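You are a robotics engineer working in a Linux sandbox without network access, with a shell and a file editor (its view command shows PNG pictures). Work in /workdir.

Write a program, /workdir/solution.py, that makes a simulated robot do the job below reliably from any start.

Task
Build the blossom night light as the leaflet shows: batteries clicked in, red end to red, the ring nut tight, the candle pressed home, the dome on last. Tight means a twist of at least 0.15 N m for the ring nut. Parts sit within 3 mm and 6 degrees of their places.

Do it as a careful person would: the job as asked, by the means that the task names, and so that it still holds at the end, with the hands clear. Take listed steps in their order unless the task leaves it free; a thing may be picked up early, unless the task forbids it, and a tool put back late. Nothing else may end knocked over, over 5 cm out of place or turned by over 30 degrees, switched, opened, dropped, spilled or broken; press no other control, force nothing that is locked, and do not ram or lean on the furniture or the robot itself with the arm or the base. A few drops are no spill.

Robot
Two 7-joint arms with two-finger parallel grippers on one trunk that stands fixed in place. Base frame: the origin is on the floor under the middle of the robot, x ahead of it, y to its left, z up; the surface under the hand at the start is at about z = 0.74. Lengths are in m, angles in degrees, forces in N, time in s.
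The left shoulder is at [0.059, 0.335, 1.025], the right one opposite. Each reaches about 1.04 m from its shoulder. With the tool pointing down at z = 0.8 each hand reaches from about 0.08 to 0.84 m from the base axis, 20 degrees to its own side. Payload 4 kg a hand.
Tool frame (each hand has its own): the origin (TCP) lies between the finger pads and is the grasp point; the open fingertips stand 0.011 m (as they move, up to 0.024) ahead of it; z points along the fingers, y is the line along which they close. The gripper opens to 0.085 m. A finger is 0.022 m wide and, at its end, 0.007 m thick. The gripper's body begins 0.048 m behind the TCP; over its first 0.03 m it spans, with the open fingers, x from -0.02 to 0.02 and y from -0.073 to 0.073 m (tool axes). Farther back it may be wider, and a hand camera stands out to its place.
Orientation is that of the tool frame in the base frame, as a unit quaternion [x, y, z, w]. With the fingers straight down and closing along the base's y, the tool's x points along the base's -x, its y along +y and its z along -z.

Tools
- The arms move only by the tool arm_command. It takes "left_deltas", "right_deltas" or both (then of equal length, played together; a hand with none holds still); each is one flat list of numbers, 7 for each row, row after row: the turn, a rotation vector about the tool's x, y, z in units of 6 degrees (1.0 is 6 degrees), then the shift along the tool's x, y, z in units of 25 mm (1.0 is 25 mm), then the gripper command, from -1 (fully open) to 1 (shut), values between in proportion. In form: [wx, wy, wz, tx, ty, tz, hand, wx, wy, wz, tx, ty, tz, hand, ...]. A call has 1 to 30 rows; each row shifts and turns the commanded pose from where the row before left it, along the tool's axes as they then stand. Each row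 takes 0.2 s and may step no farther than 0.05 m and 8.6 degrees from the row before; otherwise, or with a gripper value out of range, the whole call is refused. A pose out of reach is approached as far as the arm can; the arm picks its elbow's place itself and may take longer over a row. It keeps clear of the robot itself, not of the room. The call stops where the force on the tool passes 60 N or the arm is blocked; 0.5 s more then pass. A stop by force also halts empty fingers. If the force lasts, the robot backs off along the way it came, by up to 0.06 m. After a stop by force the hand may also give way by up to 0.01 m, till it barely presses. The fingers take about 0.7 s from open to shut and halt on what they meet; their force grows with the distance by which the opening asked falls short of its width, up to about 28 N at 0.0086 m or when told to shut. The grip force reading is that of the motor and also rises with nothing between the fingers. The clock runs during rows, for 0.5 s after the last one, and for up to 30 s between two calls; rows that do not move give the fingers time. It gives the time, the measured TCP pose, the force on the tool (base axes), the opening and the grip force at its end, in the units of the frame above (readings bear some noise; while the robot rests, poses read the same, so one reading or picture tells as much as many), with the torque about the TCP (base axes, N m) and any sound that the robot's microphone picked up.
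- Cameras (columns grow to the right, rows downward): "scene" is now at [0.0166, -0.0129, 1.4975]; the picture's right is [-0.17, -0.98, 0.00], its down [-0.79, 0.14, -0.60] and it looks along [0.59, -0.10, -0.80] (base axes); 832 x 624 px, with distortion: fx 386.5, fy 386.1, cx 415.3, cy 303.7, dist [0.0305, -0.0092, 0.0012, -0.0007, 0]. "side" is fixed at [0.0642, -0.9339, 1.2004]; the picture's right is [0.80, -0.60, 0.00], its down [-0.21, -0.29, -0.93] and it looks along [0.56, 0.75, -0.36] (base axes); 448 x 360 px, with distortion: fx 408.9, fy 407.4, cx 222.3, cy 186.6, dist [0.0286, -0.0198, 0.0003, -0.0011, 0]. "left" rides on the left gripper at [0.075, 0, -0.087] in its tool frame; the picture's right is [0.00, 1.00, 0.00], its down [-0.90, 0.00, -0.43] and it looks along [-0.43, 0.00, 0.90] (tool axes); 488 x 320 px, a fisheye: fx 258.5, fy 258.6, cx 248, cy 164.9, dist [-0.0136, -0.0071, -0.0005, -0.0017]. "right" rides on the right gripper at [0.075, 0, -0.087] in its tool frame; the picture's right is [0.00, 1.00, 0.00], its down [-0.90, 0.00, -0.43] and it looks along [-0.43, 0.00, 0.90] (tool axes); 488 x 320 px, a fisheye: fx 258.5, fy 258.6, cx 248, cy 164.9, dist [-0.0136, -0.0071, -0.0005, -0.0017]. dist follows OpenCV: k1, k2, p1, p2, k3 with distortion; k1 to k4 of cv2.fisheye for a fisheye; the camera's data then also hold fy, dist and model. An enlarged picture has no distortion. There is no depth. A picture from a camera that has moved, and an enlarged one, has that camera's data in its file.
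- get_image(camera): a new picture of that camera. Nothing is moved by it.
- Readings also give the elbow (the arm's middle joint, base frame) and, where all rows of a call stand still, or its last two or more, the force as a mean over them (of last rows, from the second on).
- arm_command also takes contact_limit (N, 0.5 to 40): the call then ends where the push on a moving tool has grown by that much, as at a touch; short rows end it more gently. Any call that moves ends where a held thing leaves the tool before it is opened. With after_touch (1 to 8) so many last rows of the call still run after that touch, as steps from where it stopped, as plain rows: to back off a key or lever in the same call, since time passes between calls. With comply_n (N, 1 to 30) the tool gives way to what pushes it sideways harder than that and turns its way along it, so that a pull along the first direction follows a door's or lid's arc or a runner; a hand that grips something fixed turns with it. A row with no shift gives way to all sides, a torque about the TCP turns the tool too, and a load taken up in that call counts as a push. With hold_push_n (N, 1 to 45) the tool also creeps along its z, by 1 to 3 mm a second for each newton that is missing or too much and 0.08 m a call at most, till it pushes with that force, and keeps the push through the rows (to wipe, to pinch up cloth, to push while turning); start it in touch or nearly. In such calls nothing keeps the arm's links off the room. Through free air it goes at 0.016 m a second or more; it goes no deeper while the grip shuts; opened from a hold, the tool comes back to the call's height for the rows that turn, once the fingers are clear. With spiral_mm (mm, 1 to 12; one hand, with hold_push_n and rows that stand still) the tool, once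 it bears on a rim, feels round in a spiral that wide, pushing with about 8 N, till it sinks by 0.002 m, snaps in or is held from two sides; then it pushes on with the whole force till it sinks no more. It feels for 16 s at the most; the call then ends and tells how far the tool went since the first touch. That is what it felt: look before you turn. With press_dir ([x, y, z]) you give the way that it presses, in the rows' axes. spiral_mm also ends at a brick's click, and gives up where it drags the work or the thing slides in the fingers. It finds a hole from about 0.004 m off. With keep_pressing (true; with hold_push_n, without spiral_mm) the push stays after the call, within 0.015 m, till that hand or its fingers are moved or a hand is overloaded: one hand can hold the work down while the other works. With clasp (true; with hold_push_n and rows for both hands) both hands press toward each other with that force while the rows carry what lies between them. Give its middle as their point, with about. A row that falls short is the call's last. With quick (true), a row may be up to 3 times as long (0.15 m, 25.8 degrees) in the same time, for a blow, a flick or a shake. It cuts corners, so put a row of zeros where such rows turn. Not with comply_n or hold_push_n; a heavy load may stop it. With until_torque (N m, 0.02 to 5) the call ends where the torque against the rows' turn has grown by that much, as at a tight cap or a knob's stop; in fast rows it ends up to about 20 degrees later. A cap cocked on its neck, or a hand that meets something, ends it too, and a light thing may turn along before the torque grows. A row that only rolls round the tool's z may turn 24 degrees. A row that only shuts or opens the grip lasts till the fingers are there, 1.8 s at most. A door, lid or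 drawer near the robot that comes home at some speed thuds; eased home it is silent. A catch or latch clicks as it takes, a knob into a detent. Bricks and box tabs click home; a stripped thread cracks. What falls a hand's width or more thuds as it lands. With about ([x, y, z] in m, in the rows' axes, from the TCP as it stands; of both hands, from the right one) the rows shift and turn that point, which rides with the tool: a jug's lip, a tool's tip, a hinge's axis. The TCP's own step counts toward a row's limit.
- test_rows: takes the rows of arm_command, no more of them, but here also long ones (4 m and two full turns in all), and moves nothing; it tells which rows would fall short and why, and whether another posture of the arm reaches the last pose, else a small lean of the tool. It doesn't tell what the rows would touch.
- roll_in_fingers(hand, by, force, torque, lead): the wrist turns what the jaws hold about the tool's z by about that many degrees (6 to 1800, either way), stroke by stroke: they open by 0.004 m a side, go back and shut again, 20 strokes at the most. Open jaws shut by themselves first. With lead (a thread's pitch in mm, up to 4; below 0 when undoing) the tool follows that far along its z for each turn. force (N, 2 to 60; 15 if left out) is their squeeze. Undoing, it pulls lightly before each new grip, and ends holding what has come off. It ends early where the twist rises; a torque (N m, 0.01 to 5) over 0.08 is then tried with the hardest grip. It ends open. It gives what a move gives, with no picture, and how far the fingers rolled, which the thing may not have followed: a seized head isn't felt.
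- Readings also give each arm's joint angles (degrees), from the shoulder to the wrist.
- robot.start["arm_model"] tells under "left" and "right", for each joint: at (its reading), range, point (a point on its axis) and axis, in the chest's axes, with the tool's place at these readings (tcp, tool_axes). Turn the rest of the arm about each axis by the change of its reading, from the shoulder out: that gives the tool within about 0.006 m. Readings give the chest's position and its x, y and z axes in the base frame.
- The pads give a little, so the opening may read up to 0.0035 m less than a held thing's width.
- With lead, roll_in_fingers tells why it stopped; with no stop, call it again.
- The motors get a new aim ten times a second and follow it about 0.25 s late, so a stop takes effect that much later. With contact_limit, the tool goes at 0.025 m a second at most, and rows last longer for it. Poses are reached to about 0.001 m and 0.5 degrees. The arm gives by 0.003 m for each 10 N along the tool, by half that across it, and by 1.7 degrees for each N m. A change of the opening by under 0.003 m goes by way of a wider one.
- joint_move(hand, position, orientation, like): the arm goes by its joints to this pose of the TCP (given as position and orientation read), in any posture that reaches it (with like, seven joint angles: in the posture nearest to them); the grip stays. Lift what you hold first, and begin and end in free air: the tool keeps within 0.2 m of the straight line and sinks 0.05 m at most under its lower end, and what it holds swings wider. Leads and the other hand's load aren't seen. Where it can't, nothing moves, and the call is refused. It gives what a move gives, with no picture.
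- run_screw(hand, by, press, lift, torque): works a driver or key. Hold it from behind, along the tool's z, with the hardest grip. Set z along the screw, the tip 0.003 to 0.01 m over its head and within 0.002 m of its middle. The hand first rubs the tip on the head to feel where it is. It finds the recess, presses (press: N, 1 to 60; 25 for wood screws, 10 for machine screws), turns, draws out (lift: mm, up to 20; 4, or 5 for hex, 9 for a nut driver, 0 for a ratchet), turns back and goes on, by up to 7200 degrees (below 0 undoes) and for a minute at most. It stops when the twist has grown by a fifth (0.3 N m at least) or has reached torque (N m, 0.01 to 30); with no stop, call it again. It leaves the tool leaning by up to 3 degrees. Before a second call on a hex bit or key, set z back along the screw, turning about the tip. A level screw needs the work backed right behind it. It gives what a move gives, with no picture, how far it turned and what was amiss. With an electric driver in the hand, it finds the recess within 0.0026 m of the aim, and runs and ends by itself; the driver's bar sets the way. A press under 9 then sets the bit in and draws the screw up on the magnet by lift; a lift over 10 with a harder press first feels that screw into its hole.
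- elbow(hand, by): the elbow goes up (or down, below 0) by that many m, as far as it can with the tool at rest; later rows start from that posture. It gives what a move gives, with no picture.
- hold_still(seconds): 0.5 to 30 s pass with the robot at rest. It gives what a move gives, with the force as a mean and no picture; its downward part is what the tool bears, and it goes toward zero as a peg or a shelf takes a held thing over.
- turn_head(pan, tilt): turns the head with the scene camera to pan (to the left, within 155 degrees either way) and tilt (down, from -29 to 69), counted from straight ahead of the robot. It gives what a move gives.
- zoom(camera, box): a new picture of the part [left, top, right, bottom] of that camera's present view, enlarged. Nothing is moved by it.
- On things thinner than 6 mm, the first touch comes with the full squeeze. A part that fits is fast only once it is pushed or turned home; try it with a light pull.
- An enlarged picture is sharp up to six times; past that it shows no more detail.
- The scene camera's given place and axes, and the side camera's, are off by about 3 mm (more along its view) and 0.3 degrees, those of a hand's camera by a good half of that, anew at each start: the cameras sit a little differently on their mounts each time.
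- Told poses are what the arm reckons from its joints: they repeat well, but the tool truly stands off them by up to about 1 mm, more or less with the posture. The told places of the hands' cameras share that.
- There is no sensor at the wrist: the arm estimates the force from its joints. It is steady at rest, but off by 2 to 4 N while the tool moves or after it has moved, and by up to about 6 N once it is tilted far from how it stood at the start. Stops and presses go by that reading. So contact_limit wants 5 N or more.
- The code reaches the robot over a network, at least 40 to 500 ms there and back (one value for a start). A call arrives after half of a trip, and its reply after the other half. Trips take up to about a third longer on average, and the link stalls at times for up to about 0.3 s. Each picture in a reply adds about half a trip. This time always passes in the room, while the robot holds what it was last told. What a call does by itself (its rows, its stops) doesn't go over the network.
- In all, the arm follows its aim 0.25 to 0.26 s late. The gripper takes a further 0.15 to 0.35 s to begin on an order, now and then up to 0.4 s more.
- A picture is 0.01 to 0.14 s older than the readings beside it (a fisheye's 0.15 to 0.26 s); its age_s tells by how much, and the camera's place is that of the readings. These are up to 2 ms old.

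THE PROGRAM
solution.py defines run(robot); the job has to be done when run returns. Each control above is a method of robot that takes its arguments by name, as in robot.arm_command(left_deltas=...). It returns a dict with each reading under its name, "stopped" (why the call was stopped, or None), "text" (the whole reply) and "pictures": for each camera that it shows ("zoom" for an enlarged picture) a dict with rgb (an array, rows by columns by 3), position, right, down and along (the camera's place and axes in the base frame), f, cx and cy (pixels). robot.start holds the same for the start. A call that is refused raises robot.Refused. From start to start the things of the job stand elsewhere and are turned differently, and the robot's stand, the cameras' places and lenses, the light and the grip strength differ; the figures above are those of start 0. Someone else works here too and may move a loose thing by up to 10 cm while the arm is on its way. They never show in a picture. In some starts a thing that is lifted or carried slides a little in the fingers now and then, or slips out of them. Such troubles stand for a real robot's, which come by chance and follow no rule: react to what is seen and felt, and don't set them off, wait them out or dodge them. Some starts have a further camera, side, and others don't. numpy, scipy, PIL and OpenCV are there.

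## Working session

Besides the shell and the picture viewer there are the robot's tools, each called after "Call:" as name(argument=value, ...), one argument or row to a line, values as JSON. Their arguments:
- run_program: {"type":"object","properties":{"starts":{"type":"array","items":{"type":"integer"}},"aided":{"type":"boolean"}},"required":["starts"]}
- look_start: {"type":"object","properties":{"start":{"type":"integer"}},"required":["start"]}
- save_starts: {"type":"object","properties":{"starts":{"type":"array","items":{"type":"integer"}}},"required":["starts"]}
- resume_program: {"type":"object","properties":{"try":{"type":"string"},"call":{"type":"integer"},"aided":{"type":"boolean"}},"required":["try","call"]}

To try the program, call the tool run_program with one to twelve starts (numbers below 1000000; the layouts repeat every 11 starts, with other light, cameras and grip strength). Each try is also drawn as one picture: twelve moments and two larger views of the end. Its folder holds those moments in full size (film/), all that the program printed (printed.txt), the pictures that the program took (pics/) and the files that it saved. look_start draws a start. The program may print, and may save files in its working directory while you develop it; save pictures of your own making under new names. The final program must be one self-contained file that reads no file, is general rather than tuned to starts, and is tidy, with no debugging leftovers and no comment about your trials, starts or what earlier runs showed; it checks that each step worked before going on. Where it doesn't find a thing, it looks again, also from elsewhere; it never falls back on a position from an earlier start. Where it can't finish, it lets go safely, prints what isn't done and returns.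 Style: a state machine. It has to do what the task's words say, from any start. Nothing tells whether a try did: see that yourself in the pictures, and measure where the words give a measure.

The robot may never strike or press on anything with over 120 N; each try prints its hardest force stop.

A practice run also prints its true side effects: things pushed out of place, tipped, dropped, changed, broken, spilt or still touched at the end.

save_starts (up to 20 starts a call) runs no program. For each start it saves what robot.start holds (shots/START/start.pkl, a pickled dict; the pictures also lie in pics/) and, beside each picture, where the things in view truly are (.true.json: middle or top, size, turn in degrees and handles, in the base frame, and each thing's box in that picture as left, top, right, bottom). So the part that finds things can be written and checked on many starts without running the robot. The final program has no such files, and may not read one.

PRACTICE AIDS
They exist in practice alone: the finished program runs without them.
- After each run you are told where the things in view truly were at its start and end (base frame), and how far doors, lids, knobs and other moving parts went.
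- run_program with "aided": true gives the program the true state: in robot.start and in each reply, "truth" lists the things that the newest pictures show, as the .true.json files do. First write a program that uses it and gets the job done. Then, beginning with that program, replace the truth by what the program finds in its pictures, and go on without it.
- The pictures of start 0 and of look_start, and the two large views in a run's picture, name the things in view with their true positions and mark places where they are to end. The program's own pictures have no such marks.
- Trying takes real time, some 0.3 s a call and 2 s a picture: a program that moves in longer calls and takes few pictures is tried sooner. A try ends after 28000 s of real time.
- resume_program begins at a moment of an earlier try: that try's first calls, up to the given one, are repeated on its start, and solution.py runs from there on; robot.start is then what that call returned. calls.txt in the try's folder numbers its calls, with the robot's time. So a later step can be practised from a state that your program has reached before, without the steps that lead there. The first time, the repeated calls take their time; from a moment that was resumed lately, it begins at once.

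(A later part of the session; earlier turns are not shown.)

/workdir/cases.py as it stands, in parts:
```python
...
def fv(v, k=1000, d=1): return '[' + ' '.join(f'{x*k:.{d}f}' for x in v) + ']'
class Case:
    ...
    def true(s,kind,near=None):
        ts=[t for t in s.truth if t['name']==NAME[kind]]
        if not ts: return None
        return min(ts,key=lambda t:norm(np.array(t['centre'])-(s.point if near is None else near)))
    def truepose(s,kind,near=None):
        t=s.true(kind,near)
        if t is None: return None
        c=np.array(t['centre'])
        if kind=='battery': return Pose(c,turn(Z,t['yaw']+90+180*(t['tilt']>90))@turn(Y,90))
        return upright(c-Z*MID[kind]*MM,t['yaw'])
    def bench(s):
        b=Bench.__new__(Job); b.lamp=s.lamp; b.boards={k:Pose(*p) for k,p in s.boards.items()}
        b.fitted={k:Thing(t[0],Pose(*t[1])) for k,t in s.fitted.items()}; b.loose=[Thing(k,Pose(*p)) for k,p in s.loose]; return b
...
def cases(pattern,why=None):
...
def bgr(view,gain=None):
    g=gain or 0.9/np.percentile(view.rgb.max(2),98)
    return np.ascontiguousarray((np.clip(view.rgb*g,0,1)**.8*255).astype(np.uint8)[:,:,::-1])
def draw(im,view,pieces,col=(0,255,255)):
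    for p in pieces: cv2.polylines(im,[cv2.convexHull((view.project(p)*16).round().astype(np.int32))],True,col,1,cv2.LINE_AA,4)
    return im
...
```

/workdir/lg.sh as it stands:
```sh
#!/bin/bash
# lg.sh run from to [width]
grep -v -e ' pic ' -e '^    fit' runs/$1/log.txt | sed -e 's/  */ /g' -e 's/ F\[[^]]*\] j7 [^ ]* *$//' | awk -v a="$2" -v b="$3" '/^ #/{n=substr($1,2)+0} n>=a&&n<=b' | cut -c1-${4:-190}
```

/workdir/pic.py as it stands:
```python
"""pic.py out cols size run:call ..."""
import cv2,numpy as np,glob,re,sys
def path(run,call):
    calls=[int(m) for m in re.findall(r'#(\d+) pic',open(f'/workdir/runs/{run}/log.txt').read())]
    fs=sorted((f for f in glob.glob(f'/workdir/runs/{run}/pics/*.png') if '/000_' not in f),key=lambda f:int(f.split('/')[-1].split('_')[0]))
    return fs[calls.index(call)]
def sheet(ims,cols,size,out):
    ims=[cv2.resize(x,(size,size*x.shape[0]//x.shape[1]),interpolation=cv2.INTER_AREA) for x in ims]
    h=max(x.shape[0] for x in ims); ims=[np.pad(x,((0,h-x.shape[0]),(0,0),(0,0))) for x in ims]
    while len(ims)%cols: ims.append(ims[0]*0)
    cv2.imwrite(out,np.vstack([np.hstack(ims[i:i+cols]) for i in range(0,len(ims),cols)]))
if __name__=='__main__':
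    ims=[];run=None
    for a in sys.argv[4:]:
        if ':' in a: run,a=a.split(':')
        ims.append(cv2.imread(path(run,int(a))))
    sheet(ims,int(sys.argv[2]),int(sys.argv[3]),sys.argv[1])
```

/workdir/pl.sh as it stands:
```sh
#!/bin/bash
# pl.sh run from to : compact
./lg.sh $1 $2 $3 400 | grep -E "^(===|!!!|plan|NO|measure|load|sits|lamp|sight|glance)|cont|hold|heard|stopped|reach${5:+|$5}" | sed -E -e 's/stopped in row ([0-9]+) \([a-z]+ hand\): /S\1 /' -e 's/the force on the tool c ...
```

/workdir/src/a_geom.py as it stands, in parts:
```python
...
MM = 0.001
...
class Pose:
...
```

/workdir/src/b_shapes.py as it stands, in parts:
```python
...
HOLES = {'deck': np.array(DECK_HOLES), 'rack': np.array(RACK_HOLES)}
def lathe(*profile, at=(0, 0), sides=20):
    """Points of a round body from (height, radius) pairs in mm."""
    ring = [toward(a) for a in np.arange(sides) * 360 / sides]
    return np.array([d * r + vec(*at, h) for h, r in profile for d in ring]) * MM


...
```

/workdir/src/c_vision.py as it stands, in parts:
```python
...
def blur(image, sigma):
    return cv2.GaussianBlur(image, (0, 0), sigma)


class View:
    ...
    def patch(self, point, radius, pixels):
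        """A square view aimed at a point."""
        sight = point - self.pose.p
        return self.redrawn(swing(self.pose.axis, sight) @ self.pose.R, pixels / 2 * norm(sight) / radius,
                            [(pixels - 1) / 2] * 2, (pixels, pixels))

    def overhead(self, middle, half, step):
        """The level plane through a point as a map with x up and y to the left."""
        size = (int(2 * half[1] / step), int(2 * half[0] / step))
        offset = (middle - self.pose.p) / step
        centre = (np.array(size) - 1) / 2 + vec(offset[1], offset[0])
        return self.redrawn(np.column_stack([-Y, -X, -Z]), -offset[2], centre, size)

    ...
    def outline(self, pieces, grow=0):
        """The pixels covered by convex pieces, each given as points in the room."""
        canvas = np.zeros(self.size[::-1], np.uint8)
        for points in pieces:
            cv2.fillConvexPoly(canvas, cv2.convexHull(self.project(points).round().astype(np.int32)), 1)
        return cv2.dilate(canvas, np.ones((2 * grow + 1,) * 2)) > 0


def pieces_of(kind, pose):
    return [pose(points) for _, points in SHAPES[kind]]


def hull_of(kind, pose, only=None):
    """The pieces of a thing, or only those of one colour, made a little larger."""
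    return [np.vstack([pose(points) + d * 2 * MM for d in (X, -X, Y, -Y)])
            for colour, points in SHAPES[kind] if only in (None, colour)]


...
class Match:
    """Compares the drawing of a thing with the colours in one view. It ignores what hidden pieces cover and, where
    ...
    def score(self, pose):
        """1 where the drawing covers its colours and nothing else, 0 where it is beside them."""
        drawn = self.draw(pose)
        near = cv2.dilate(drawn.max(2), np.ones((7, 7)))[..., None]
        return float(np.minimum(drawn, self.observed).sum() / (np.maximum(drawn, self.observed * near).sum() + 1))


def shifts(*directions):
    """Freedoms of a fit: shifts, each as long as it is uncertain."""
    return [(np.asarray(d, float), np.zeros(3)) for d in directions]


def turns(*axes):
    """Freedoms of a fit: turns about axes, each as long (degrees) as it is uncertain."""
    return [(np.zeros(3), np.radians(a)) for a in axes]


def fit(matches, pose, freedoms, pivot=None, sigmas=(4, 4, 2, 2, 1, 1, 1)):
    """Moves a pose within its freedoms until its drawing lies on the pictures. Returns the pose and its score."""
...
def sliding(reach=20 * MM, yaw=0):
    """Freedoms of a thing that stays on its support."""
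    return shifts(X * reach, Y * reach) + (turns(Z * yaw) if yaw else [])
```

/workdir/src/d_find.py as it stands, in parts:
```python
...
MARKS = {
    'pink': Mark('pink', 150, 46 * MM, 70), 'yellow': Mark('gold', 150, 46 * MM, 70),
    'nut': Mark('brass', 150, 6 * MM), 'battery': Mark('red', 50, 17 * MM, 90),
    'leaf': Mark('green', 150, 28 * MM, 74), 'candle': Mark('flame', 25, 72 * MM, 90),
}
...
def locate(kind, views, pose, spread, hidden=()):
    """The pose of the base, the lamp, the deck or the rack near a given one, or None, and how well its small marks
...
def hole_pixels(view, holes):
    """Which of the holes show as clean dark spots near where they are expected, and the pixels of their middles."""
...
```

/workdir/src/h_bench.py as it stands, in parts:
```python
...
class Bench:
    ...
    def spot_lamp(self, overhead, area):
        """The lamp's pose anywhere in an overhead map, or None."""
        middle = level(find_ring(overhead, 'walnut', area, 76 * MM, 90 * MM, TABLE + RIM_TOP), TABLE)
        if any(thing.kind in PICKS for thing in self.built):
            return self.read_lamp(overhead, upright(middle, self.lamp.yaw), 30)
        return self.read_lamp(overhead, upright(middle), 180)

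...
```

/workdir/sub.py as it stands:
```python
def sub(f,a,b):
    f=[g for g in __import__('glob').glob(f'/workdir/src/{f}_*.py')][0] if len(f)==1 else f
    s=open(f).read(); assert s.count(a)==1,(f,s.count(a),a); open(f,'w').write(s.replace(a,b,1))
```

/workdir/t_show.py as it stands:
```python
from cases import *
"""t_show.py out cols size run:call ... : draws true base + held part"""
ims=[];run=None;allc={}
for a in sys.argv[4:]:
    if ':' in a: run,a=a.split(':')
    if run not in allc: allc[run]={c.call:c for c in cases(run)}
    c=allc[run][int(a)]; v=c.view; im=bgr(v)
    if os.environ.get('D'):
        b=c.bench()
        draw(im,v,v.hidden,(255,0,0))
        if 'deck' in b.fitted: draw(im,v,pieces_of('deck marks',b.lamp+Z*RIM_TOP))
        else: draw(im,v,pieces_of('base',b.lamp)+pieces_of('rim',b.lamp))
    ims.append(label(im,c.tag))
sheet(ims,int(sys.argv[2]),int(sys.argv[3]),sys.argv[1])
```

View /workdir/v/a.png

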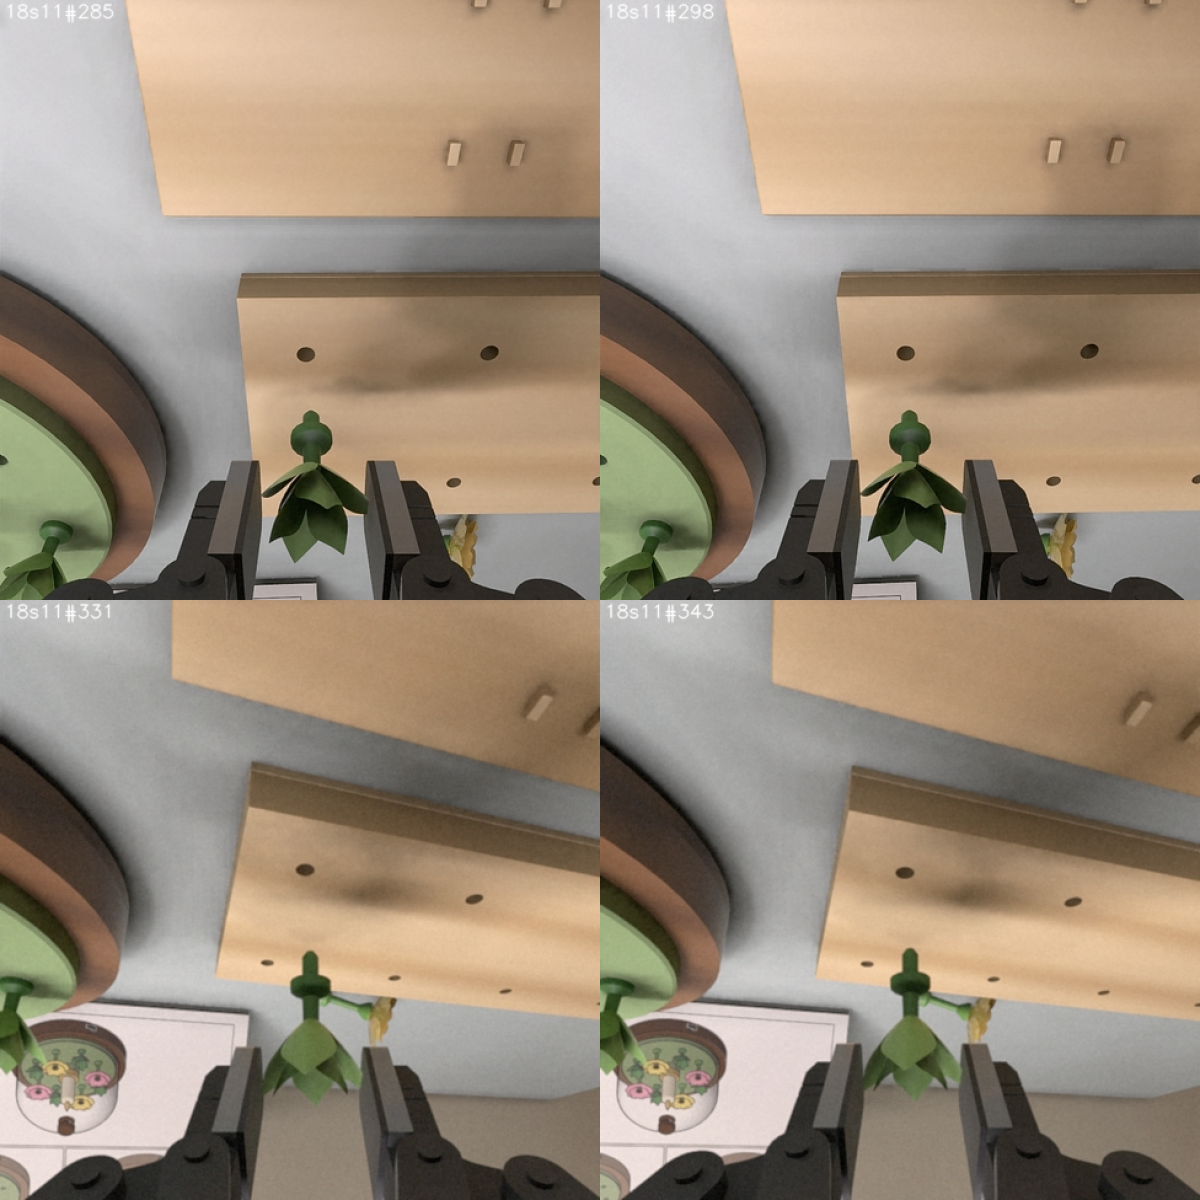

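```bash
cd /workdir && cat > t_rack.py <<'E'
from cases import *
for c in cases('01[68]_*','watch_rack'):
    b=c.bench(); v=c.view
    hidden=[p for t in b.loose if t.kind in MARKS for p in hull_of(t.kind,t.pose)]+hull_of(c.held[0],c.tool@Pose(*c.held[1]))
    tr=[t for t in c.truth if 'rack' in t['name']][0]
    out=c.tag
    for extra in ([],hull_of('rest',b.boards['rest'])):
        pose=b.boards['rack']
        o=[Match('rack',v,pose,30*MM,160,hidden+extra)]
        p,s=fit(o,pose,sliding(yaw=10),sigmas=(8,8,5,3,2,1))
        p2,m=locate('rack',[v],pose,0,hidden+extra)
        out+=f' | s{s:.2f} {fv((p.p-tr["centre"])[:2])} m{m:.2f} {fv((p2.p-tr["centre"])[:2]) if p2 else None}'
    print(out, 'prior',fv((pose.p-tr['centre'])[:2]), hole_pixels(v,pose(HOLES['rack']))[0])
E
python3 t_rack.py
```

```text
16s14#324 | s0.98 [-0.5 2.2] m0.82 [-1.1 1.2] | s0.98 [-0.6 2.2] m0.81 [-1.2 1.2] prior [0.1 0.2] [0, 1, 2, 3]
16s14#337 | s0.98 [-1.4 1.4] m0.81 [-1.5 0.7] | s0.98 [-1.3 1.4] m0.80 [-1.7 0.6] prior [-1.1 1.2] [0, 1, 2, 3]
18s11#285 | s0.72 [-14.7 -0.0] m0.00 [-16.5 4.6] | s0.99 [0.4 0.8] m0.90 [0.0 -0.0] prior [-0.2 0.5] [1, 2, 3]
18s11#298 | s0.73 [-9.1 -1.0] m0.00 [-6.9 0.8] | s0.99 [0.1 0.9] m0.92 [-0.2 0.2] prior [0.1 0.5] [1, 2, 3]
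18s11#331 | s0.76 [-34.4 3.0] m0.03 [-27.3 -0.0] | s0.99 [1.8 1.3] m0.83 [1.5 0.5] prior [0.1 0.5] [0, 1, 2, 3, 4]
18s11#343 | s0.77 [-36.9 2.9] m0.02 [-28.1 -0.2] | s0.99 [2.5 1.2] m0.80 [2.3 0.5] prior [0.1 0.5] [0, 1, 2, 3, 4]
18s11#376 | s0.73 [-33.1 -4.5] m0.14 [-28.5 -7.3] | s0.99 [0.8 2.3] m0.88 [-0.1 1.1] prior [0.1 0.5] [0, 1, 3]
18s15#368 | s0.99 [1.0 1.0] m0.92 [-0.1 0.4] | s0.99 [1.0 1.0] m0.93 [-0.2 0.4] prior [0.5 1.3] [1, 3]
18s17#371 | s0.99 [1.6 1.7] m0.92 [1.1 0.7] | s0.99 [1.6 1.5] m0.91 [1.2 0.7] prior [1.5 1.0] [0, 1, 3]
18s18#477 | s0.96 [2.5 -4.5] m0.79 [1.5 -0.9] | s0.96 [2.5 -4.5] m0.77 [1.3 -0.8] prior [1.2 0.5] [0, 1, 3]
18s18#484 | s0.95 [1.5 -2.5] m0.91 [0.1 0.6] | s0.95 [1.8 -2.6] m0.90 [0.1 0.7] prior [0.5 -0.9] [0, 1, 3]
18s18#491 | s0.96 [1.4 -3.3] m0.88 [0.3 0.2] | s0.95 [1.7 -3.5] m0.84 [0.3 0.1] prior [0.1 0.6] [0, 1, 3]
18s18#507 | s0.94 [2.2 -3.3] m0.90 [0.4 0.8] | s0.94 [2.2 -3.2] m0.90 [0.4 0.8] prior [0.4 1.4] [0, 1, 3]
18s18#514 | s0.95 [1.8 -3.1] m0.88 [0.5 0.7] | s0.95 [1.8 -3.1] m0.88 [0.5 0.7] prior [0.4 -0.2] [0, 1, 3]
18s18#521 | s0.96 [1.6 -2.8] m0.88 [1.0 0.6] | s0.95 [1.6 -3.4] m0.87 [1.0 0.6] prior [0.5 0.7] [0, 1, 3]
18s20#305 | s0.99 [1.0 0.2] m0.56 [2.1 -1.2] | s0.99 [1.4 0.2] m0.58 [1.9 -1.1] prior [0.8 0.5] [1, 3]
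18s20#380 | s0.99 [0.3 1.3] m0.92 [-0.1 0.3] | s0.99 [0.3 1.3] m0.92 [0.0 0.3] prior [2.1 -1.2] [0, 1, 2]
18s21#298 | s0.99 [0.4 1.3] m0.87 [-1.4 -0.3] | s0.99 [-0.1 1.1] m0.85 [-1.1 -0.4] prior [-0.1 -0.5] [0, 1, 3]
18s21#305 | s0.99 [0.3 1.6] m0.88 [-0.9 0.1] | s0.99 [0.2 1.2] m0.88 [-0.8 0.0] prior [-1.4 -0.3] [0, 1, 3]
```

```bash
cd /workdir && python3 - <<'E'
from sub import sub
sub('h', """    def room(self, without=None):""", """    def board_pieces(self, kind):
        return pieces_of(kind, self.boards[kind]) if kind in self.boards else []

    def room(self, without=None):""")
sub('h', """        area = ~overhead.outline(pieces_of('leaflet', self.boards['leaflet']) if 'leaflet' in self.boards else [])
        seen = self.spot_lamp(overhead, area)""", """        seen = self.spot_lamp(overhead, ~overhead.outline(self.board_pieces('leaflet')))""")
sub('h', "locate('rack', [view], self.boards['rack'], 0, hidden + arm.load)", "locate('rack', [view], self.boards['rack'], 0, hidden + arm.load + self.board_pieces('rest'))")
sub('h', "seen, _ = locate(kind, [view], pose, 5)", "seen, _ = locate(kind, [view], pose, 5, self.board_pieces('rest'))")
sub('h', "locate(kind, [view], targets[kind], 0)[0]", "locate(kind, [view], targets[kind], 0, self.board_pieces('rest'))[0]")
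E
./pl.sh 018_start13 391 470 150; echo; ./lg.sh 018_start17 399 470 170 | grep -v '^ [a-z]'; for s in 13 17 21; do grep ' pic ' runs/018_start$s/log.txt | tail -32 | awk -F'[#: ]+' '{printf "%s%s ", $2, substr($4,1,1)}'; echo; done
```

```text
measure 0s dome [719.8 -509.4 817.5] y0.0 t0.0 h0 ERR [0.8 -0.4 0.5] true y-80 t0
plan dome [720 -509 740] t0 right c0.2 w27 take f0 l0 -> lamp f45 l0 0s
 #397 776s r2 [720.2 -509.5 897.8] f-0 l0 op41.5 F[1 1 3] cont8 
load t0.1 ERR [1.4 0.1 -0.5] t0 in [0.0 -0.0 80.3] [0.0 0.0] TRUEin [-1.4 0.1 79.8]
glance 0s base [573.5 -208.6 772.0] y-107.2 t0.0 h0 ERR [0.5 0.4 0.0] true y-104 t0
!!! Hitch('the lamp is not where it was')
=== recover at 787s call 403
=== fit_dome at 792s call 410
glance 0s base [574.9 -209.0 772.0] y-107.2 t0.0 h0 ERR [1.9 0.0 0.0] true y-104 t0
!!! Hitch('the lamp is not where it was')
=== recover at 806s call 414
 #423 825s r2 [359.9 -139.6 913.7] f33 l0 op26.4 F[-0 2 -0] cont10 
 #424 828s r5 [360.2 -139.2 898.0] f33 l0 op26.4 F[-2 1 1] cont6 S5 touch
=== fit_dome at 837s call 434
plan dome [360 -140 740] t0 right c0.0 w27 take f75 l0 -> lamp f45 l0 0s
measure 0s dome [360.3 -140.3 817.5] y0.0 t0.0 h0 ERR [0.3 -0.3 0.5] true y-47 t0
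plan dome [360 -140 740] t0 right c0.1 w27 take f75 l0 -> lamp f45 l0 0s
 #441 857s r2 [360.2 -140.8 897.0] f75 l0 op40.8 F[-1 1 2] cont8 
load t0.5 ERR [-0.2 -1.0 -0.5] t0 in [-0.0 0.0 80.0] [0.0 0.0] TRUEin [1.0 -0.1 79.5]
glance 0s base [575.0 -209.1 772.0] y-107.2 t0.0 h0 ERR [2.0 -0.1 0.0] true y-104 t0
!!! Hitch('the lamp is not where it was')
=== recover at 866s call 447
=== fit_dome at 871s call 454
glance 0s base [575.0 -209.1 772.0] y-107.2 t0.0 h0 ERR [2.0 -0.1 0.0] true y-104 t0
lamp 573.6 -209.4 y-107.2 E[0.6 -0.4] y-104 t0
load t0.5 ERR [0.2 -1.1 -0.2] t1 in [-0.0 0.0 80.0] [0.0 0.0] TRUEin [0.6 -0.9 79.8]
 #459 886s r2 [573.1 -209.6 1028.1] f45 l0 op26.9 F[-0 2 0] cont10 
 #460 893s r27 [573.1 -209.7 928.0] f45 l0 op26.9 F[-0 -0 0] cont5 S27 touch
=== finish at 896s call 462

 #400 747s r10 [736.9 -364.0 957.2] f-55 l0 op85.1
 #402 750s r4 [736.8 -362.6 959.4] f16 l0 op85.1
measure 0s dome [737.0 -363.1 817.5] y0.0 t0.0 h0 ERR [-0.0 0.9 0.5] true y-87 t0
plan dome [737 -363 740] t0 right c0.1 w27 take f15 l0 -> lamp f45 l0 0s
 #404 752s r4 [736.9 -363.2 932.2] f15 l0 op41.3
 #405 755s r2 [736.9 -363.3 898.3] f15 l0 op41.3 F[-1 -1 -0] j7 -6,60,15/11 cont8 
 #406 756s r1 [737.0 -363.3 898.1] f15 l0 op26.7
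load True dome [736.3 -363.2 817.5] y0.1 t0.5 h-7 ERR [-0.7 -0.2 -0.5] true y-87 t0 in [0.0 0.0 80.6] [0.0 0.0] TRUEin [0.7 -0.0 80.1]
 #408 759s r5 [736.8 -363.0 943.4] f15 l0 op26.7
glance 0s base [621.1 -90.6 772.0] y-104.8 t0.0 h0 ERR [1.1 0.4 0.0] true y-106 t0
 #410 764s r17 [620.0 -90.6 1051.9] f45 l0 op26.7
lamp 0s base [620.6 -90.9 772.0] y-104.8 t0.0 h0 ERR [0.6 0.1 0.0] true y-106 t0 | deck [620.6 -90.9 781.0] y-104.8 t0.0 h0 ERR [-0.4 0.1 0.0] true y-105 t0
load True dome [620.1 -90.9 971.3] y29.9 t0.2 h112 ERR [0.1 -0.9 0.3] true y-57 t0 in [0.0 0.0 80.6] [0.0 0.0] TRUEin [0.5 -0.7 80.9]
 #413 767s r2 [620.7 -91.2 1027.7] f45 l0 op26.7 F[-1 -1 -2] j7 17,46,16/13 cont10 
 #414 773s r26 [621.5 -91.0 944.3] f45 l0 op26.7 F[-1 -1 -2] j7 16,47,15/11 cont5 stopped in row 24 (right hand): the force on the tool changed by as much as was asked; t
 #415 776s r9 [620.9 -90.5 1069.7] f45 l0 op26.7
!!! Hitch('the dome does not go down')
=== recover at 776s call 415
 #416 781s r21 [431.9 -670.8 1028.5] f-40 l0 op26.7
 #417 782s r1 [430.5 -669.2 1030.2] f-40 l0 op26.7
survey 2s boards {'rack': ('[701.2 146.1 740.0]', 90.0), 'rest': ('[559.8 136.6 740.0]', 90.1), 'leaflet': ('[827.7 -102.0 740.0]', -0.2)} 
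=== fit_dome at 782s call 423
glance 0s base [622.9 -90.9 772.0] y-104.8 t0.0 h0 ERR [2.9 0.1 0.0] true y-106 t0
 #425 794s r23 [623.0 -91.5 1054.0] f45 l0 op26.7
lamp 0s base [620.8 -90.7 772.0] y-104.8 t0.0 h0 ERR [0.8 0.3 0.0] true y-106 t0 | deck [620.8 -90.7 781.0] y-104.8 t0.0 h0 ERR [-0.2 0.3 0.0] true y-105 t0
load True dome [623.0 -91.0 973.4] y29.7 t0.4 h-86 ERR [1.0 3.0 5.4] true y-55 t1 in [0.0 0.0 80.6] [0.0 0.0] TRUEin [-2.8 1.5 86.0]
 #428 797s r2 [620.2 -90.8 1027.7] f45 l0 op26.7 F[-4 0 -3] j7 18,46,17/13 cont10 
 #429 802s r26 [620.6 -91.7 944.8] f45 l0 op26.7 F[-2 -1 -2] j7 16,47,16/11 cont5 stopped in row 23 (right hand): the force on the tool changed by as much as was asked; t
 #430 805s r9 [620.2 -91.2 1068.9] f45 l0 op26.7
!!! Hitch('the dome does not go down')
=== recover at 805s call 430
 #431 810s r21 [429.7 -669.9 1028.8] f-40 l0 op26.7
survey 2s boards {'rack': ('[701.2 146.1 740.0]', 90.0), 'rest': ('[559.6 136.5 740.0]', 90.1), 'leaflet': ('[827.7 -102.3 740.0]', -0.2)} 
 #438 821s r20 [449.3 -170.5 938.0] f23 l0 op26.7
 #439 822s r2 [450.9 -170.4 913.9] f23 l0 op26.7 F[-2 -0 -3] j7 10,25,-8/-21 cont10 
 #440 824s r5 [450.6 -170.1 904.5] f23 l0 op26.7 F[-1 -0 -1] j7 10,26,-8/-21 cont6 stopped in row 5 (right hand): the force on the tool changed by as much as was asked; t
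 #441 826s r1 [450.4 -170.1 904.5] f23 l0 op33.7
 #442 828s r5 [450.3 -169.7 954.9] f23 l0 op33.7
 #443 831s r13 [432.0 -670.9 950.3] f-40 l0 op33.7
survey 3s boards {'rack': ('[701.4 146.2 740.0]', 90.0), 'rest': ('[559.7 136.6 740.0]', 90.1), 'leaflet': ('[827.7 -102.1 740.0]', -0.2)} 
=== fit_dome at 831s call 449
plan dome [447 -169 740] t0 right c0.0 w27 take f45 l0 -> lamp f30 l0 0s
 #450 842s r13 [447.7 -169.3 956.0] f-25 l0 op85.1
 #452 844s r4 [447.4 -169.4 957.9] f45 l0 op85.1
measure 0s dome [447.6 -169.1 817.5] y0.0 t0.0 h0 ERR [-0.4 0.9 0.5] true y-77 t0
plan dome [448 -169 740] t0 right c0.1 w27 take f45 l0 -> lamp f30 l0 0s
 #454 846s r4 [446.8 -168.2 932.7] f45 l0 op41.6
 #455 849s r2 [448.2 -168.6 898.8] f45 l0 op41.6 F[-1 -2 -0] j7 -14,37,-11/-1 cont8 
 #456 851s r1 [448.3 -168.6 898.9] f45 l0 op26.7
load False dome [448.5 -168.7 817.5] y-0.1 t0.2 h157 ERR [1.5 0.3 -0.5] true y-77 t0 in [-0.0 -0.0 81.4] [0.0 0.0] TRUEin [-1.3 -0.8 80.9]
 #458 853s r5 [447.9 -168.8 943.5] f45 l0 op26.7
glance 0s base [622.9 -90.7 772.0] y-104.8 t0.0 h0 ERR [2.9 0.3 0.0] true y-106 t0
 #460 858s r15 [623.7 -90.5 1054.2] f30 l0 op26.7
lamp 0s base [620.9 -91.0 772.0] y-104.8 t0.0 h0 ERR [0.9 0.0 0.0] true y-106 t0 | deck [620.9 -91.0 781.0] y-104.8 t0.0 h0 ERR [-0.1 0.0 0.0] true y-105 t0
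load True dome [623.5 -90.2 972.8] y-14.9 t0.3 h-48 ERR [1.5 0.8 0.8] true y-92 t0 in [-0.0 -0.0 81.4] [0.0 0.0] TRUEin [-1.6 -0.1 82.2]
 #463 862s r2 [621.0 -91.7 1027.9] f30 l0 op26.7 F[-1 0 -0] j7 8,51,-8/-1 cont10 
 #464 868s r26 [621.6 -91.8 928.7] f30 l0 op26.7 F[-2 -2 -2] j7 5,54,-13/-5 cont5 stopped in row 26 (right hand): the force on the tool changed by as much as was asked; t
 #465 870s r1 [620.7 -91.9 928.8] f30 l0 op33.7
 #466 872s r5 [621.0 -91.5 989.0] f30 l0 op33.7
=== finish at 872s call 466
 #467 876s r16 [428.6 -669.7 950.0] f-40 l0 op33.7
407s 408s 409s 410s 411s 414r 416s 417s 418s 419s 420s 421s 429s 430s 431s 432s 433s 434s 437r 439r 443r 445s 447r 449s 450s 451s 452s 453s 454s 455s 457r 458r 
403r 407r 409s 411r 412r 418s 419s 420s 421s 422s 423s 424s 426r 427r 432s 433s 434s 435s 436s 437s 444s 445s 446s 447s 448s 449s 451r 453r 457r 459s 461r 462r 
405r 407r 409r 413r 415s 417r 419s 420s 421s 422s 423s 424s 425s 427r 429s 430s 431s 432s 433s 434s 441s 442s 443s 444s 445s 446s 448r 450r 454r 456s 458r 459r 
```

```bash
cd /workdir && python3 t_show.py v/a.png 3 560 018_start13:403 414 447 018_start21:417 018_start17:412 427
```

```text
(no output)
```

View /workdir/v/a.png

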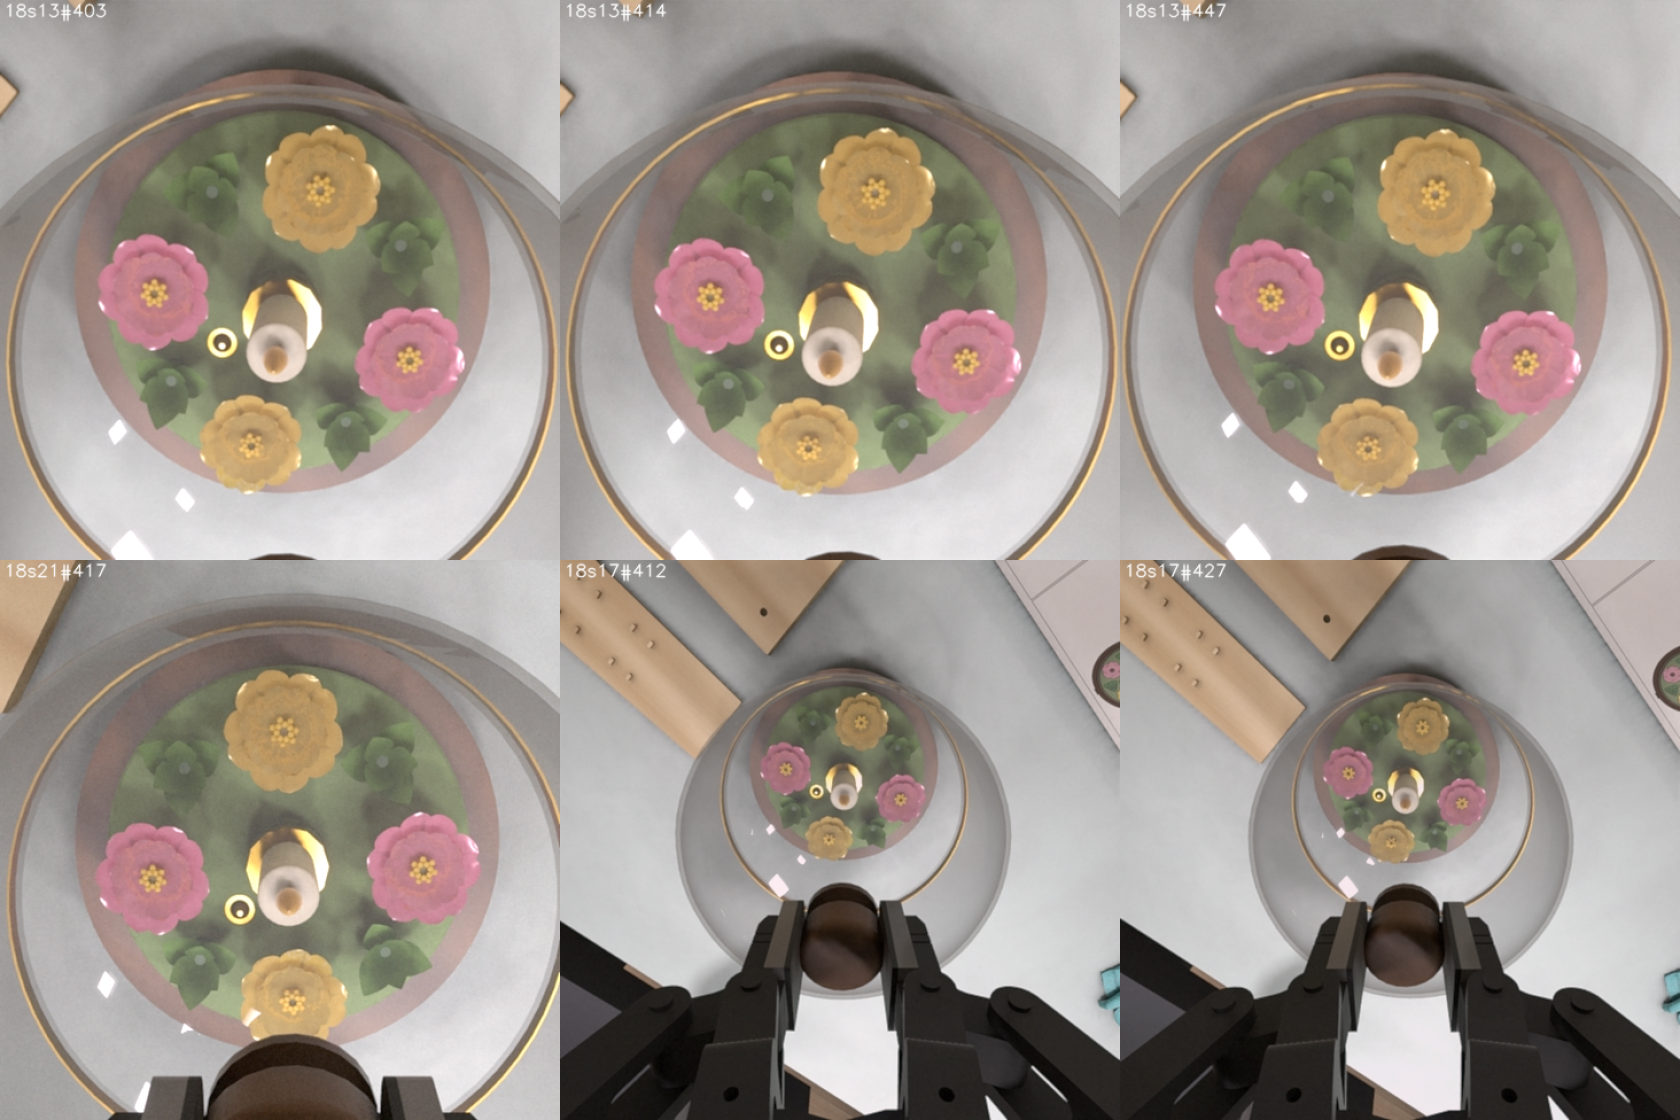

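```bash
cd /workdir && cat > t_dome.py <<'E'
from cases import *
for c in cases('018_*','fit_dome'):
    if c.cam=='scene' or not c.held: continue
    b=c.bench(); v=c.view
    part=c.tool@Pose(*c.held[1])
    if 'watch_lamp' in c.why:
        pose=b.lamp; parts=[t for t in b.fitted.values() if t.kind not in('deck','battery')]
        hid=[p for t in parts for p in hull_of(t.kind,pose@t.pose)]+hull_of('dome',part)
        out=c.tag+' lamp'
        for veil in (0,.15,.25,.35):
            v=c.view; g=np.median(v.rgb.min(2)); v.rgb=np.maximum(v.rgb-veil*g,.004)
            o=[Match('lamp',v,pose,30*MM,160,hid)]
            p,s=fit(o,pose,sliding(),sigmas=(8,8,5,3,2,1))
            out+=f" | {s:.2f} {fv((p.p-c.true('base')['centre'])[:2])}"
        print(out)
    else:
        tr=np.array(c.true('dome')['centre']); pivot=c.tool(c.held[2]); across,closing,_=c.tool.R.T
        out=c.tag+f" load prior {fv(part(Z*.0775)-tr)}"
        for sig in ((4,4,2,2,1,1,1),(8,5,3,2,2,1,1)):
            fr=shifts(across*MM,closing*.4*MM,Z*3*MM)+turns(closing*3,across*1.5)
            m=[Match('dome',v,part,pixels=200)]
            p,s=fit(m,part,fr,pivot,sig)
            out+=f" | {m[0].score(part):.2f}->{s:.2f} {fv(p(Z*.0775)-tr)} t{p.tilt:.1f}/{c.true('dome')['tilt']}"
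        print(out)
E
python3 t_dome.py
```

```text
18s13#403 lamp | 0.65 [0.5 -0.4] | 0.65 [0.5 -0.3] | 0.65 [0.5 -0.3] | 0.65 [0.5 -0.3]
18s13#414 lamp | 0.65 [1.0 -0.1] | 0.65 [0.8 -0.0] | 0.65 [0.9 -0.1] | 0.65 [0.9 -0.0]
18s13#447 lamp | 0.63 [0.4 0.2] | 0.63 [0.4 0.2] | 0.63 [0.3 0.1] | 0.63 [0.3 0.0]
18s13#457 lamp | 0.66 [0.7 -0.4] | 0.66 [0.7 -0.4] | 0.66 [0.7 -0.4] | 0.66 [0.7 -0.3]
18s13#458 load prior [0.2 -1.1 -0.2] | 0.43->0.46 [-3.9 -5.0 0.1] t4.3/1 | 0.43->0.49 [-7.3 -8.6 1.6] t9.1/1
18s15#408 lamp | 0.78 [1.4 0.9] | 0.78 [1.3 0.8] | 0.78 [1.3 0.9] | 0.78 [1.4 0.9]
18s15#409 load prior [-0.1 0.4 0.7] | 0.34->0.35 [-6.6 -1.5 -2.8] t5.1/0 | 0.34->0.37 [-9.8 -2.4 -1.5] t8.2/0
18s17#411 lamp | 0.76 [1.0 0.0] | 0.77 [0.9 0.0] | 0.77 [0.9 0.0] | 0.77 [1.1 0.1]
18s17#412 load prior [0.1 -0.9 0.3] | 0.46->0.48 [-4.0 -3.7 -0.5] t4.2/0 | 0.46->0.49 [-6.5 -6.4 0.2] t7.8/0
18s17#426 lamp | 0.77 [1.0 0.2] | 0.78 [0.8 0.1] | 0.78 [0.8 0.2] | 0.77 [0.9 0.1]
18s17#427 load prior [1.0 3.0 5.4] | 0.44->0.49 [-4.6 -2.2 2.5] t5.6/1 | 0.44->0.50 [-7.1 -3.6 4.3] t8.9/1
18s17#461 lamp | 0.73 [1.0 0.0] | 0.74 [0.8 -0.1] | 0.74 [0.8 -0.2] | 0.74 [0.7 -0.2]
18s17#462 load prior [1.5 0.8 0.8] | 0.46->0.50 [-3.8 -1.9 2.2] t5.1/0 | 0.46->0.50 [-6.1 -3.7 1.7] t7.3/0
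18s21#417 lamp | 0.53 [-0.1 -0.4] | 0.54 [-0.2 -0.4] | 0.54 [-0.0 -0.4] | 0.54 [-0.2 -0.3]
18s21#427 lamp | 0.54 [-0.3 -0.7] | 0.55 [-0.0 -0.6] | 0.55 [-0.1 -0.6] | 0.55 [-0.3 -0.7]
18s21#458 lamp | 0.69 [0.7 0.4] | 0.69 [0.7 0.3] | 0.70 [0.7 0.3] | 0.70 [0.7 0.3]
18s21#459 load prior [-0.9 -0.1 -0.1] | 0.44->0.46 [-4.6 -3.6 -0.4] t4.3/0 | 0.44->0.47 [-7.6 -6.0 0.1] t7.9/0
```

```bash
cd /workdir && cat > t_dome2.py <<'E'
from cases import *
C={(c.run,c.call):c for c in cases('018_*','fit_dome')}
ims=[]
for r,n in (('018_start17',412),('018_start21',459)):
    c=C[r,n]; v=c.view; part=c.truepose('dome')
    v2=v.patch(part(Z*.06),.11,800); im=bgr(v2)
    draw(im,v2,[part(lathe((0,78),sides=60)),part(lathe((4,81),sides=60))]+pieces_of('knob',part)); ims.append(im)
c=C['018_start21',417]; b=c.bench(); pose=b.lamp; parts=[t for t in b.fitted.values() if t.kind not in('deck','battery')]
hid=[p for t in parts for p in hull_of(t.kind,pose@t.pose)]+hull_of('dome',c.tool@Pose(*c.held[1]))
m=Match('lamp',c.view,pose,30*MM,160,hid)
for a in (m.observed,m.draw(pose)): ims.append((np.dstack([a,m.seen[...,0]*.5])*255).astype(np.uint8))
sheet(ims,2,800,'v/a.png')
E
python3 t_dome2.py
```

```text
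(no output)
```

View /workdir/v/a.png

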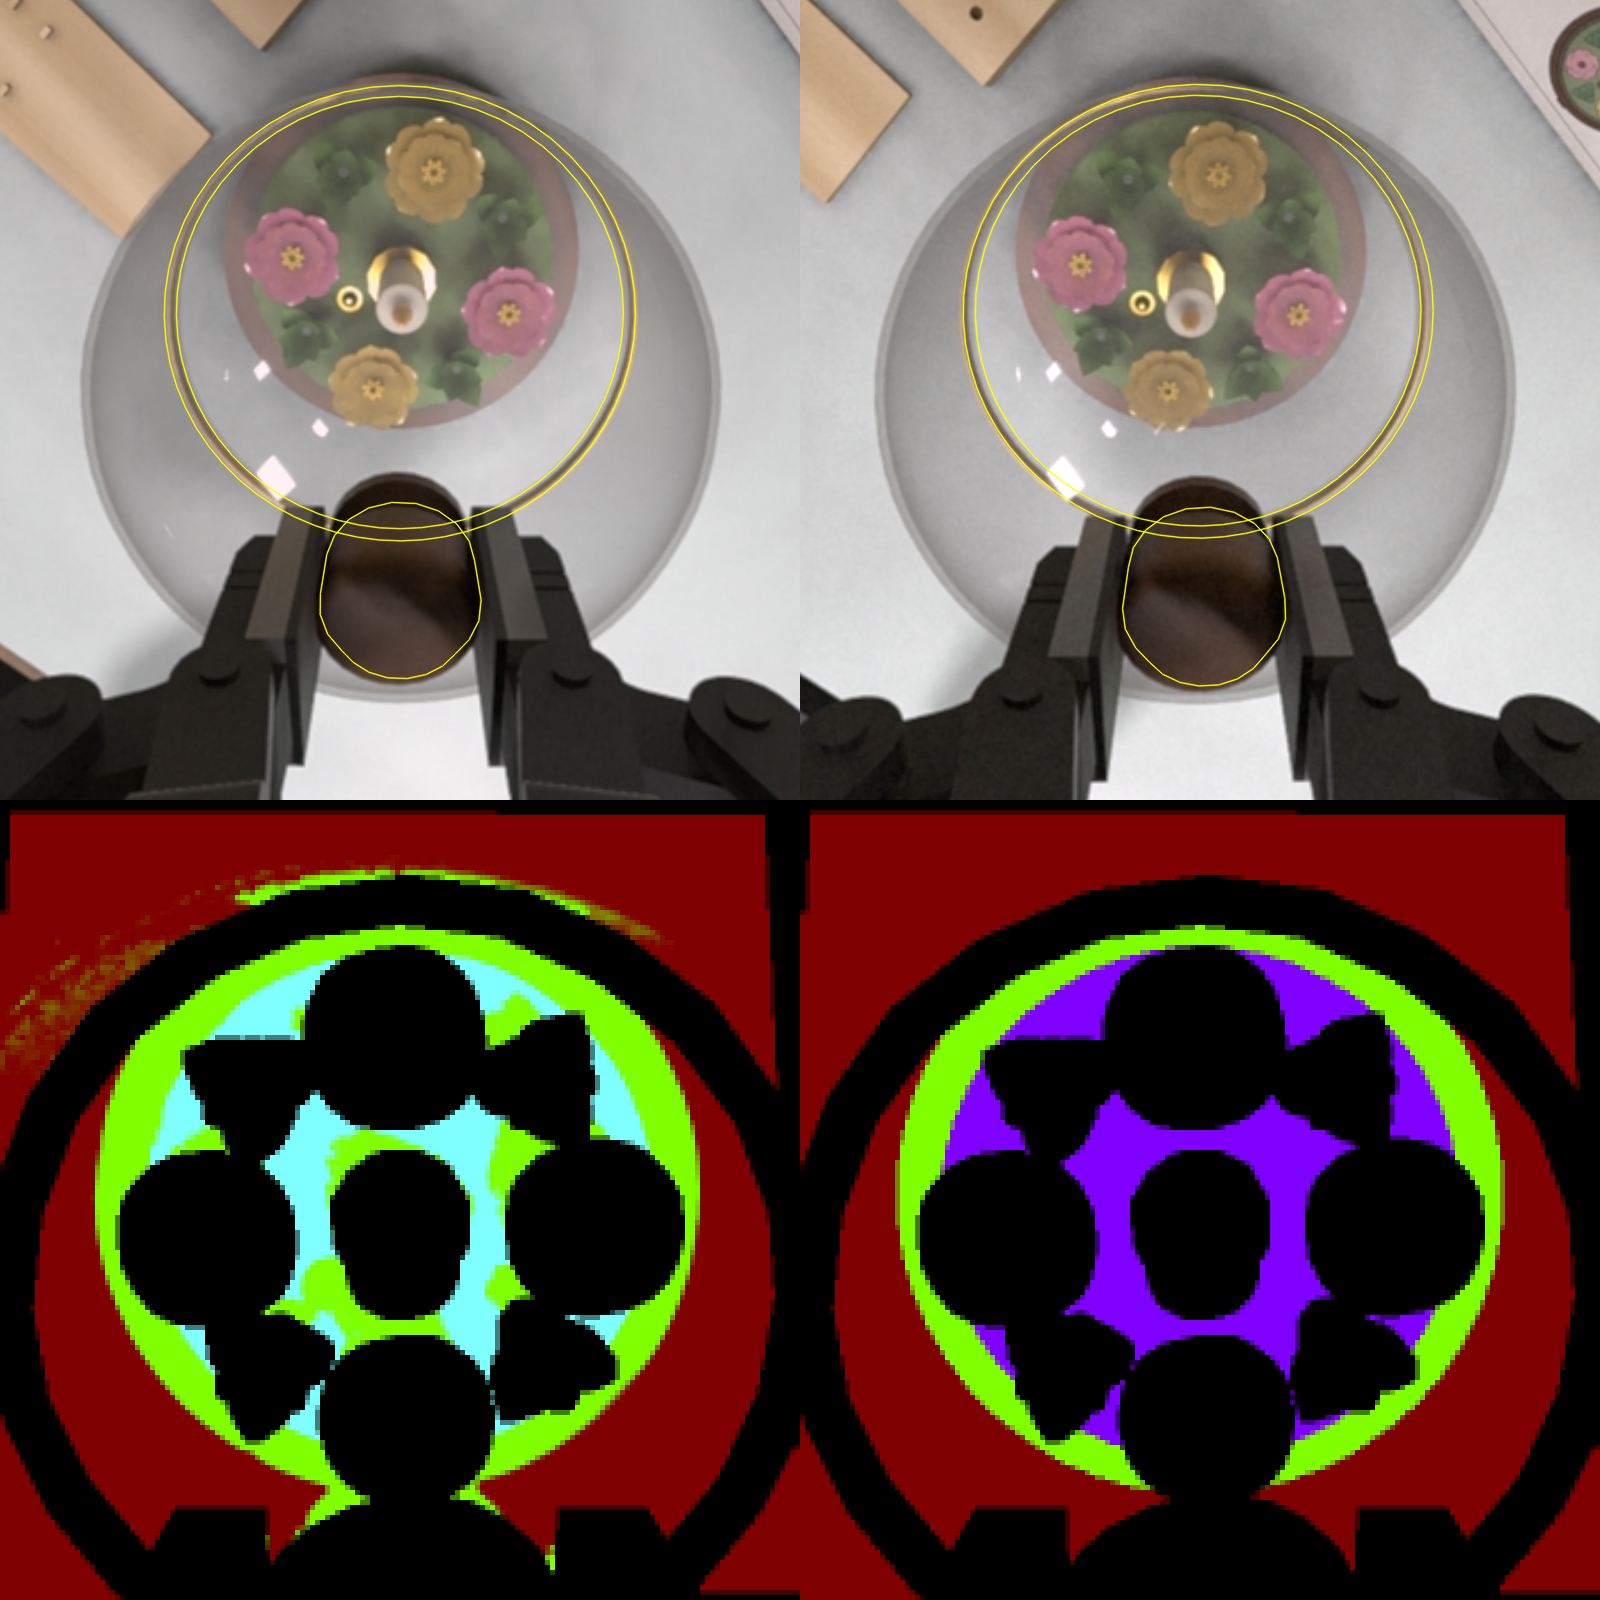

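```bash
cd /workdir && cat > t_dome3.py <<'E'
from cases import *
C={(c.run,c.call):c for c in cases('018_*','fit_dome')}
ims=[]
def rim(v,size=9):
    warm=blur((v.rgb[...,0]+v.rgb[...,1]-2*v.rgb[...,2])/v.rgb.sum(2).clip(.1),.8)
    return cv2.morphologyEx(warm,cv2.MORPH_TOPHAT,cv2.getStructuringElement(cv2.MORPH_ELLIPSE,(size,size)))
for r,n in (('018_start17',412),('018_start21',459),('018_start15',409),('018_start21',454)):
    c=C[r,n]; v=c.view; part=c.truepose('dome')
    m=Match('dome',v,part,pixels=200)
    ims.append(bgr(m.view)); a=np.clip(rim(m.view)/.15,0,1); ims.append(np.dstack([(a*255).astype(np.uint8)]*3))
sheet(ims,4,420,'v/a.png')
E
python3 t_dome3.py
```

```text
Traceback (most recent call last):
  File "/workdir/t_dome3.py", line 8, in <module>
    c=C[r,n]; v=c.view; part=c.truepose('dome')
      ~^^^^^
KeyError: ('018_start21', 454)
```

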